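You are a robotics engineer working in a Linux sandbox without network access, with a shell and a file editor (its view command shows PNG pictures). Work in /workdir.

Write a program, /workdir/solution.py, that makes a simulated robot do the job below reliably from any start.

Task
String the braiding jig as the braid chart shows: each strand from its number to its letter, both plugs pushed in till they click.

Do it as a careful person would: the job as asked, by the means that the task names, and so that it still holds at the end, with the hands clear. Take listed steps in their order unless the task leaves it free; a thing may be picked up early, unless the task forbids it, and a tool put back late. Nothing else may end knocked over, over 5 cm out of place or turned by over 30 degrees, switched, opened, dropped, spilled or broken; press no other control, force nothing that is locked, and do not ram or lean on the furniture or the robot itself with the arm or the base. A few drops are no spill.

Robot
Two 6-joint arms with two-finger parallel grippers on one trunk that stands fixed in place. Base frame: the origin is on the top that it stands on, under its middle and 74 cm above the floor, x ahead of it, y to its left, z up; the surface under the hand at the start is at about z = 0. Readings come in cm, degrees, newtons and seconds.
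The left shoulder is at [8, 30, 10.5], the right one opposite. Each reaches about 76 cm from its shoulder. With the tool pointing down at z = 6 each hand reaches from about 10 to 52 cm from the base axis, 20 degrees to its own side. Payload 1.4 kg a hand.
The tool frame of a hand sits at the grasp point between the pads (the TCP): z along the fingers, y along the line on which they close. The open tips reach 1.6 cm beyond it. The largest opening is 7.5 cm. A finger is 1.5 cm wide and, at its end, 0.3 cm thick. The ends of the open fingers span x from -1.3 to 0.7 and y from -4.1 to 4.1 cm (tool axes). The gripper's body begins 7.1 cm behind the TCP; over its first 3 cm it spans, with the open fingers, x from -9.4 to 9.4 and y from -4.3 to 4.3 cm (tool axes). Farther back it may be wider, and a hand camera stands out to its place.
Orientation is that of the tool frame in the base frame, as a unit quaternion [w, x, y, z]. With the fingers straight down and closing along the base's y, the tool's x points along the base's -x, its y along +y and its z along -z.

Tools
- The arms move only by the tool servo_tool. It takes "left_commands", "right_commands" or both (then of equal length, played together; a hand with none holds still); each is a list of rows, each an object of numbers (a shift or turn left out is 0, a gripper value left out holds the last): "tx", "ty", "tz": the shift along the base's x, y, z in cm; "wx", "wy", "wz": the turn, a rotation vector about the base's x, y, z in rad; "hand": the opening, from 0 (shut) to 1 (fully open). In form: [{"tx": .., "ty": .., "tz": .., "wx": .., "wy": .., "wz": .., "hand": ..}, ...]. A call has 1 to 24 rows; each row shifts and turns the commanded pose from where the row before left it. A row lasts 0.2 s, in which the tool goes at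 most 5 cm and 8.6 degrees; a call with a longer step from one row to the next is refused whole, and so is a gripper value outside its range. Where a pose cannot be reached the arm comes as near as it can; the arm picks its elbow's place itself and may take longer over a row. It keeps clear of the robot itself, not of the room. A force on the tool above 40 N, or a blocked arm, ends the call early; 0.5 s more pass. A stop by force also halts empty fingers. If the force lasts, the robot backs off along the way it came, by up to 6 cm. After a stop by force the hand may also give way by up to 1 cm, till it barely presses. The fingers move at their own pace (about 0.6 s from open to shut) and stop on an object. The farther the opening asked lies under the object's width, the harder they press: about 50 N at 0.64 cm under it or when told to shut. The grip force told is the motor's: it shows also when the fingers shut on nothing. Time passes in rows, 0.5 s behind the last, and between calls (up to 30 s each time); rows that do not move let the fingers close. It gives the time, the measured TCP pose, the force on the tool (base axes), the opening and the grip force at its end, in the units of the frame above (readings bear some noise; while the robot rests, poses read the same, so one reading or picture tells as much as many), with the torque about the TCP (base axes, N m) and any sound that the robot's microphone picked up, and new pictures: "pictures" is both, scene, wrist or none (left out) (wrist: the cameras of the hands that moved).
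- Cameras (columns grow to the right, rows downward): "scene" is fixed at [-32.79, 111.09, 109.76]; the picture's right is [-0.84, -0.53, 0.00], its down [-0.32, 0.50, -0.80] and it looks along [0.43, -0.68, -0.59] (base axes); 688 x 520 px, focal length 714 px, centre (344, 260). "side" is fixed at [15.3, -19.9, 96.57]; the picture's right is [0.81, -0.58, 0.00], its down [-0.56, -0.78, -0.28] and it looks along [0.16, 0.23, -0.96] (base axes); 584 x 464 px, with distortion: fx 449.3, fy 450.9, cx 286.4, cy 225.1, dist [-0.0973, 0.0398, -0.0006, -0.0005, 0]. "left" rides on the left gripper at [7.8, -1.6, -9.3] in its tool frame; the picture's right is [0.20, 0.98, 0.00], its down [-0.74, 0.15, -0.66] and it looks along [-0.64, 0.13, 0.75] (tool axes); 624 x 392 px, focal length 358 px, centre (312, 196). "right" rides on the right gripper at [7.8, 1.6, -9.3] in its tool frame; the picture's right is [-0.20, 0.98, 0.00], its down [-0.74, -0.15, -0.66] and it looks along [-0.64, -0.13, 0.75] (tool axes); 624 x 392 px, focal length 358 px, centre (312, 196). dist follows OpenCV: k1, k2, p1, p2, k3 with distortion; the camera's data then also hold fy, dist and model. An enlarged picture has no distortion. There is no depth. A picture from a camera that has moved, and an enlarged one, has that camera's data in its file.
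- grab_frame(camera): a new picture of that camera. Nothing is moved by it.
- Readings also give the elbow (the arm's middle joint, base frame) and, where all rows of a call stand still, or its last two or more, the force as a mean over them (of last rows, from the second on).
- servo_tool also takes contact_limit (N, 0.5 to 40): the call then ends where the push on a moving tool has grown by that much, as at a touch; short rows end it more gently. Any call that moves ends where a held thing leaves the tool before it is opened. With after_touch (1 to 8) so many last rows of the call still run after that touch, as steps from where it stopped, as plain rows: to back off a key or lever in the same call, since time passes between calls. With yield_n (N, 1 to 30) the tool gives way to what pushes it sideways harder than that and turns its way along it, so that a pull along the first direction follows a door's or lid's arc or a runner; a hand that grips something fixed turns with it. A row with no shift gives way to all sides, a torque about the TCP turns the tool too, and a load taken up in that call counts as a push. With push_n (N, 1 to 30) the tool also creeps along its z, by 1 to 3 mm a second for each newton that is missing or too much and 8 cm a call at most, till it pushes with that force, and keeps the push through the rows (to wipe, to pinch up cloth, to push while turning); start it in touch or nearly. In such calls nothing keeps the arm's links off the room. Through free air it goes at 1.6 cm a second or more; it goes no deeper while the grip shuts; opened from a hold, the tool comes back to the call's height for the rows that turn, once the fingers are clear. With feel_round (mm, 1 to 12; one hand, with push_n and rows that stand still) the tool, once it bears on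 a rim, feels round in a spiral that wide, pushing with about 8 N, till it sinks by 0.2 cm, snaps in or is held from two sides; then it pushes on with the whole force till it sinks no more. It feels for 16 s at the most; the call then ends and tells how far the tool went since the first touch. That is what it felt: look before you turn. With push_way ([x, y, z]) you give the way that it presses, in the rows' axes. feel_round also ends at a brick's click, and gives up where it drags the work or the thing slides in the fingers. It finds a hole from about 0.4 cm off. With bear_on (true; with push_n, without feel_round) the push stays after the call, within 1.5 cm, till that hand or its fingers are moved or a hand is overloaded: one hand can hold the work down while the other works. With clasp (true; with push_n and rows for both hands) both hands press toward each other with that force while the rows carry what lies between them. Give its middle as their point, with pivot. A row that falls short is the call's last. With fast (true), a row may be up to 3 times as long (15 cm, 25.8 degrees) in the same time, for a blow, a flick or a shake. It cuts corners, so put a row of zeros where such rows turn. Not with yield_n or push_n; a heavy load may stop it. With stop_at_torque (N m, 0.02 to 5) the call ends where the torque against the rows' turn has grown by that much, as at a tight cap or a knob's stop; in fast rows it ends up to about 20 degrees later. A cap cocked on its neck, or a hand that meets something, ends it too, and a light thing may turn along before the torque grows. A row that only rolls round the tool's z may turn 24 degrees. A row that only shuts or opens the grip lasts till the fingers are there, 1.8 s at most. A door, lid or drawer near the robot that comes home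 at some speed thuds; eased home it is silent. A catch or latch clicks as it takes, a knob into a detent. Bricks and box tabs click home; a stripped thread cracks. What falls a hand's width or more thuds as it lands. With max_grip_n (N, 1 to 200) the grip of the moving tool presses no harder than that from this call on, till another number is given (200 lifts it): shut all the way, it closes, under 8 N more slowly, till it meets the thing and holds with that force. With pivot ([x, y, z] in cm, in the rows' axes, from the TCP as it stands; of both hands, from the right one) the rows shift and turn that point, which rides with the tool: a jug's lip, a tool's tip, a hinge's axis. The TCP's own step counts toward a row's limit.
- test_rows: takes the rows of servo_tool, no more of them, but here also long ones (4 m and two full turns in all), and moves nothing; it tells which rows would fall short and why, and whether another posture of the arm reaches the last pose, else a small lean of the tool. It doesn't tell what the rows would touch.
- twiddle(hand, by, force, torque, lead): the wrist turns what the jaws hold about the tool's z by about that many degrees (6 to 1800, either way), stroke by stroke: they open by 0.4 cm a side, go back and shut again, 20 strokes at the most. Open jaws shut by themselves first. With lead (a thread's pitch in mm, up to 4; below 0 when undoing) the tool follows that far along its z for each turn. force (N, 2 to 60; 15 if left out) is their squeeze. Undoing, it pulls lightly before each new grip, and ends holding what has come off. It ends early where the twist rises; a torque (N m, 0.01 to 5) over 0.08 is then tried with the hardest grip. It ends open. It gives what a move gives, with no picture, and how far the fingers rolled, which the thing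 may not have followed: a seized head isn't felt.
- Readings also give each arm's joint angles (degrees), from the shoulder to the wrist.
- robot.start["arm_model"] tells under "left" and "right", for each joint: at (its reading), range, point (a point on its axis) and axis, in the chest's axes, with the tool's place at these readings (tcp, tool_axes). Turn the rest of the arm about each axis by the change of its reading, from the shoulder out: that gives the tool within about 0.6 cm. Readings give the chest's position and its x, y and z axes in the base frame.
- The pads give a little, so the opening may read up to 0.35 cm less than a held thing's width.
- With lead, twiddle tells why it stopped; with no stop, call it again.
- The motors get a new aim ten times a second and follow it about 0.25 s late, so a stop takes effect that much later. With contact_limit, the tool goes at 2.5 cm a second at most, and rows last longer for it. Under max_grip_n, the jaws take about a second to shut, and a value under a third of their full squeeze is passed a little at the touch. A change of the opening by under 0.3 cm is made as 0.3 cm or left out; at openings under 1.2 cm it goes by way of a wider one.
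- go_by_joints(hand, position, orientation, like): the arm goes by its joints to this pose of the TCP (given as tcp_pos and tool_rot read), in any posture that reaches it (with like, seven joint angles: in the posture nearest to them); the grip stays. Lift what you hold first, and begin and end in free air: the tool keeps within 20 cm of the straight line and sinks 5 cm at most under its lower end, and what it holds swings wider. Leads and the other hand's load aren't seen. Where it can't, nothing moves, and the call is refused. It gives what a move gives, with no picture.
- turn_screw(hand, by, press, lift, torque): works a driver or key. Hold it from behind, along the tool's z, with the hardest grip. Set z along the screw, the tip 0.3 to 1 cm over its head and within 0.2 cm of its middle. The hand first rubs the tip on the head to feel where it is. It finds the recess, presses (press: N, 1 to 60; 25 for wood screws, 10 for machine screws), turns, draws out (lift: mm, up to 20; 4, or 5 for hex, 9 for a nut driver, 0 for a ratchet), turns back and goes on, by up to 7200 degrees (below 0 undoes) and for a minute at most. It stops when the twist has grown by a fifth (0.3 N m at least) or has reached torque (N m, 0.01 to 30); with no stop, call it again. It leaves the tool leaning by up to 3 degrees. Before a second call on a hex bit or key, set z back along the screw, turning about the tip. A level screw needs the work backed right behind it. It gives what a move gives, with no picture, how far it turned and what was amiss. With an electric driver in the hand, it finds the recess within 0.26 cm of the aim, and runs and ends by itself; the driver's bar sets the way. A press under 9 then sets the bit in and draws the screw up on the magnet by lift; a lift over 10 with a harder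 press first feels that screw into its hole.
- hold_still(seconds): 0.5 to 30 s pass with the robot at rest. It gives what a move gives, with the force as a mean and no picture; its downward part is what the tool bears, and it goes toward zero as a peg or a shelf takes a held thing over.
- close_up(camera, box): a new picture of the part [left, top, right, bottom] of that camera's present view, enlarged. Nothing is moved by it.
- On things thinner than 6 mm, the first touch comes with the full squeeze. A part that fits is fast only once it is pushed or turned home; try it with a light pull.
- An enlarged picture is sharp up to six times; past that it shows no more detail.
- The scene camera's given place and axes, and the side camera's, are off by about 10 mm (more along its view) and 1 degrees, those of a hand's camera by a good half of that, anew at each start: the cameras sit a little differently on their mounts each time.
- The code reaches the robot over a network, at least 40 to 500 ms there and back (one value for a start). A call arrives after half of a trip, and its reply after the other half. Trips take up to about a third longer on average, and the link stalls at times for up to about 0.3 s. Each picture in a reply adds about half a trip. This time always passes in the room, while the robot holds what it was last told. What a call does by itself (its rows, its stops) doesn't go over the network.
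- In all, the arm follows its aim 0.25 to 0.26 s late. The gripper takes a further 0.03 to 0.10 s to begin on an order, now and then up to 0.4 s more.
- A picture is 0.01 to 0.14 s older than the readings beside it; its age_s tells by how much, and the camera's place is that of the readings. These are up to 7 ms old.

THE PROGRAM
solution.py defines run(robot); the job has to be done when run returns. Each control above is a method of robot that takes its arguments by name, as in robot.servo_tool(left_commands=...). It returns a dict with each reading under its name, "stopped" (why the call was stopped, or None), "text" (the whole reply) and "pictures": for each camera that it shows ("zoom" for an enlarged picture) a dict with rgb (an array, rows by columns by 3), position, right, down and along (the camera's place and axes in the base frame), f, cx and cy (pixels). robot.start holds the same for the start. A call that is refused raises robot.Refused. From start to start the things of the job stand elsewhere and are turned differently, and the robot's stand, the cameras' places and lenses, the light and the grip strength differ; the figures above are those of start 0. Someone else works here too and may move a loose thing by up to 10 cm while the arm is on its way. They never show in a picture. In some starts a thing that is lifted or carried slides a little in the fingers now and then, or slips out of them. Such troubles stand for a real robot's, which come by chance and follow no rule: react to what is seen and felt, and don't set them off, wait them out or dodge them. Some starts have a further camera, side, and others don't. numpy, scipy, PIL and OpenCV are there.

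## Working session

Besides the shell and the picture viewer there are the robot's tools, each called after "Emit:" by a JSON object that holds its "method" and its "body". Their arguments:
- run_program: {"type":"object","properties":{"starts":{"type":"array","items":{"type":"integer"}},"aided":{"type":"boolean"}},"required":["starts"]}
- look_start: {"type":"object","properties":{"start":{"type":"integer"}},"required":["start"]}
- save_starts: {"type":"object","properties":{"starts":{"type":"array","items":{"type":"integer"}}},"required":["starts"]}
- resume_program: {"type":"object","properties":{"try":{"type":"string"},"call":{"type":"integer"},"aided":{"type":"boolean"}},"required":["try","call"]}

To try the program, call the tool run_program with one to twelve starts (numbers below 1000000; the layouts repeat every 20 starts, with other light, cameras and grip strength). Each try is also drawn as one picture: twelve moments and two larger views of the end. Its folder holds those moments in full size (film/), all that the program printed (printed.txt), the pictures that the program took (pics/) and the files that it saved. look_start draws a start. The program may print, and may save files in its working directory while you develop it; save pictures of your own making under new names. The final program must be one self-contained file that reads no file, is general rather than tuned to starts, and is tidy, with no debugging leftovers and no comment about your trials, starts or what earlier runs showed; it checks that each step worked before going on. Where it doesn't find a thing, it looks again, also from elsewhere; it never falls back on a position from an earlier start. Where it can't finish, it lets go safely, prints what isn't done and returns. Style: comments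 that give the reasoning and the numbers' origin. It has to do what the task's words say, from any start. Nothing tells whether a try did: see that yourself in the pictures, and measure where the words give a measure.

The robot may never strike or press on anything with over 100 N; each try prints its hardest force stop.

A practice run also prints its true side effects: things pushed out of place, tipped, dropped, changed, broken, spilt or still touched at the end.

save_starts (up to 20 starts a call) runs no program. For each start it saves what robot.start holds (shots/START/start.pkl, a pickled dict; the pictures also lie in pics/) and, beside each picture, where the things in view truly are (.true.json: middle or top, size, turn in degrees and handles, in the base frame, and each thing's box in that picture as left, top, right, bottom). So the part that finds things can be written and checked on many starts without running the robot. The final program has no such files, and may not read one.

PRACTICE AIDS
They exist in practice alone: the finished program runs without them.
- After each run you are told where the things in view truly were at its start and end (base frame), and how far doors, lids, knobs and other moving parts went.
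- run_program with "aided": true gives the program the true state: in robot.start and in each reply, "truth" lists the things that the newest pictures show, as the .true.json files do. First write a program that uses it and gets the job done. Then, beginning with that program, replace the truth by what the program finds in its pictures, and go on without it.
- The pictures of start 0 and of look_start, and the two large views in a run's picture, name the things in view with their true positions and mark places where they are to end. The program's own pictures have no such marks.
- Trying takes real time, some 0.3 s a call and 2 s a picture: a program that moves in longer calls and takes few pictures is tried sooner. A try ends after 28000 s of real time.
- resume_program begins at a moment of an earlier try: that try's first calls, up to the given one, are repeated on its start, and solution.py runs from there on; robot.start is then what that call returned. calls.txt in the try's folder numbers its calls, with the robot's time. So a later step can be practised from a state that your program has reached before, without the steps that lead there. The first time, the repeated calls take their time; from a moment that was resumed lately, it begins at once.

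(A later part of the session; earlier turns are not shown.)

View /workdir/runs/046_start6216/film.png

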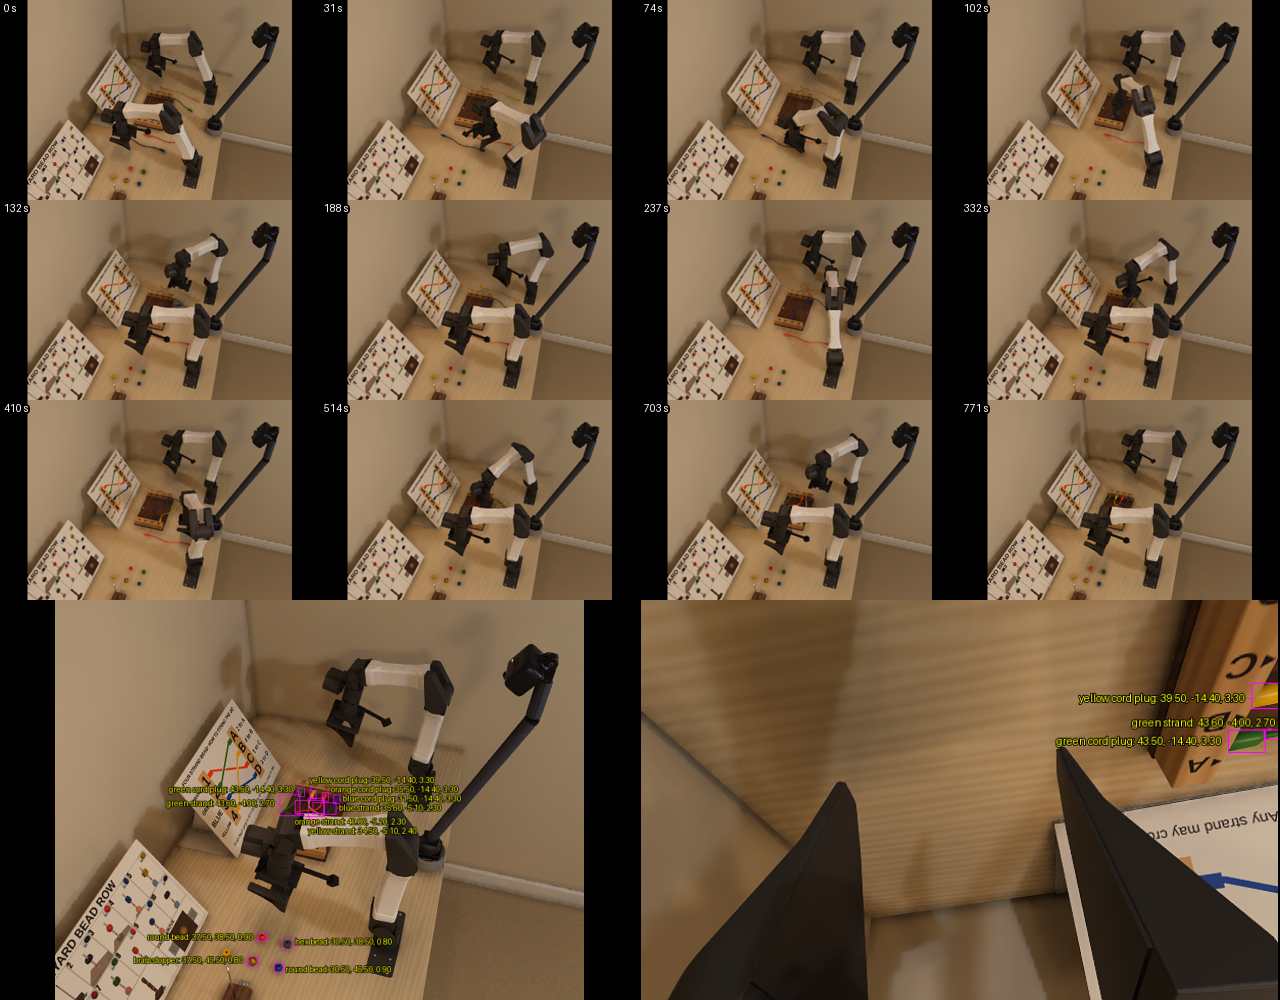

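View /workdir/runs/045_start6206/film.png

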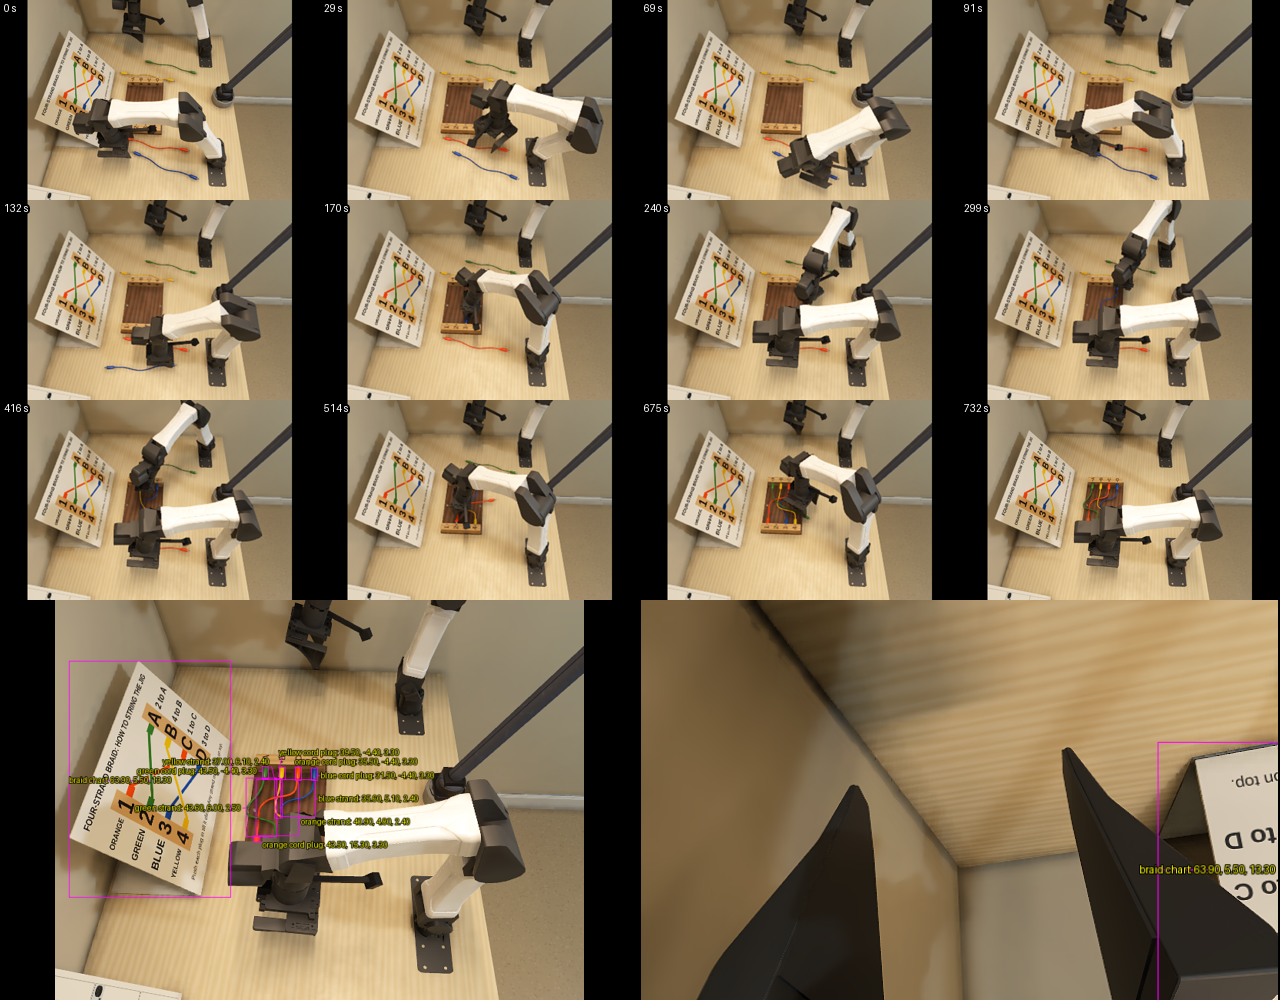

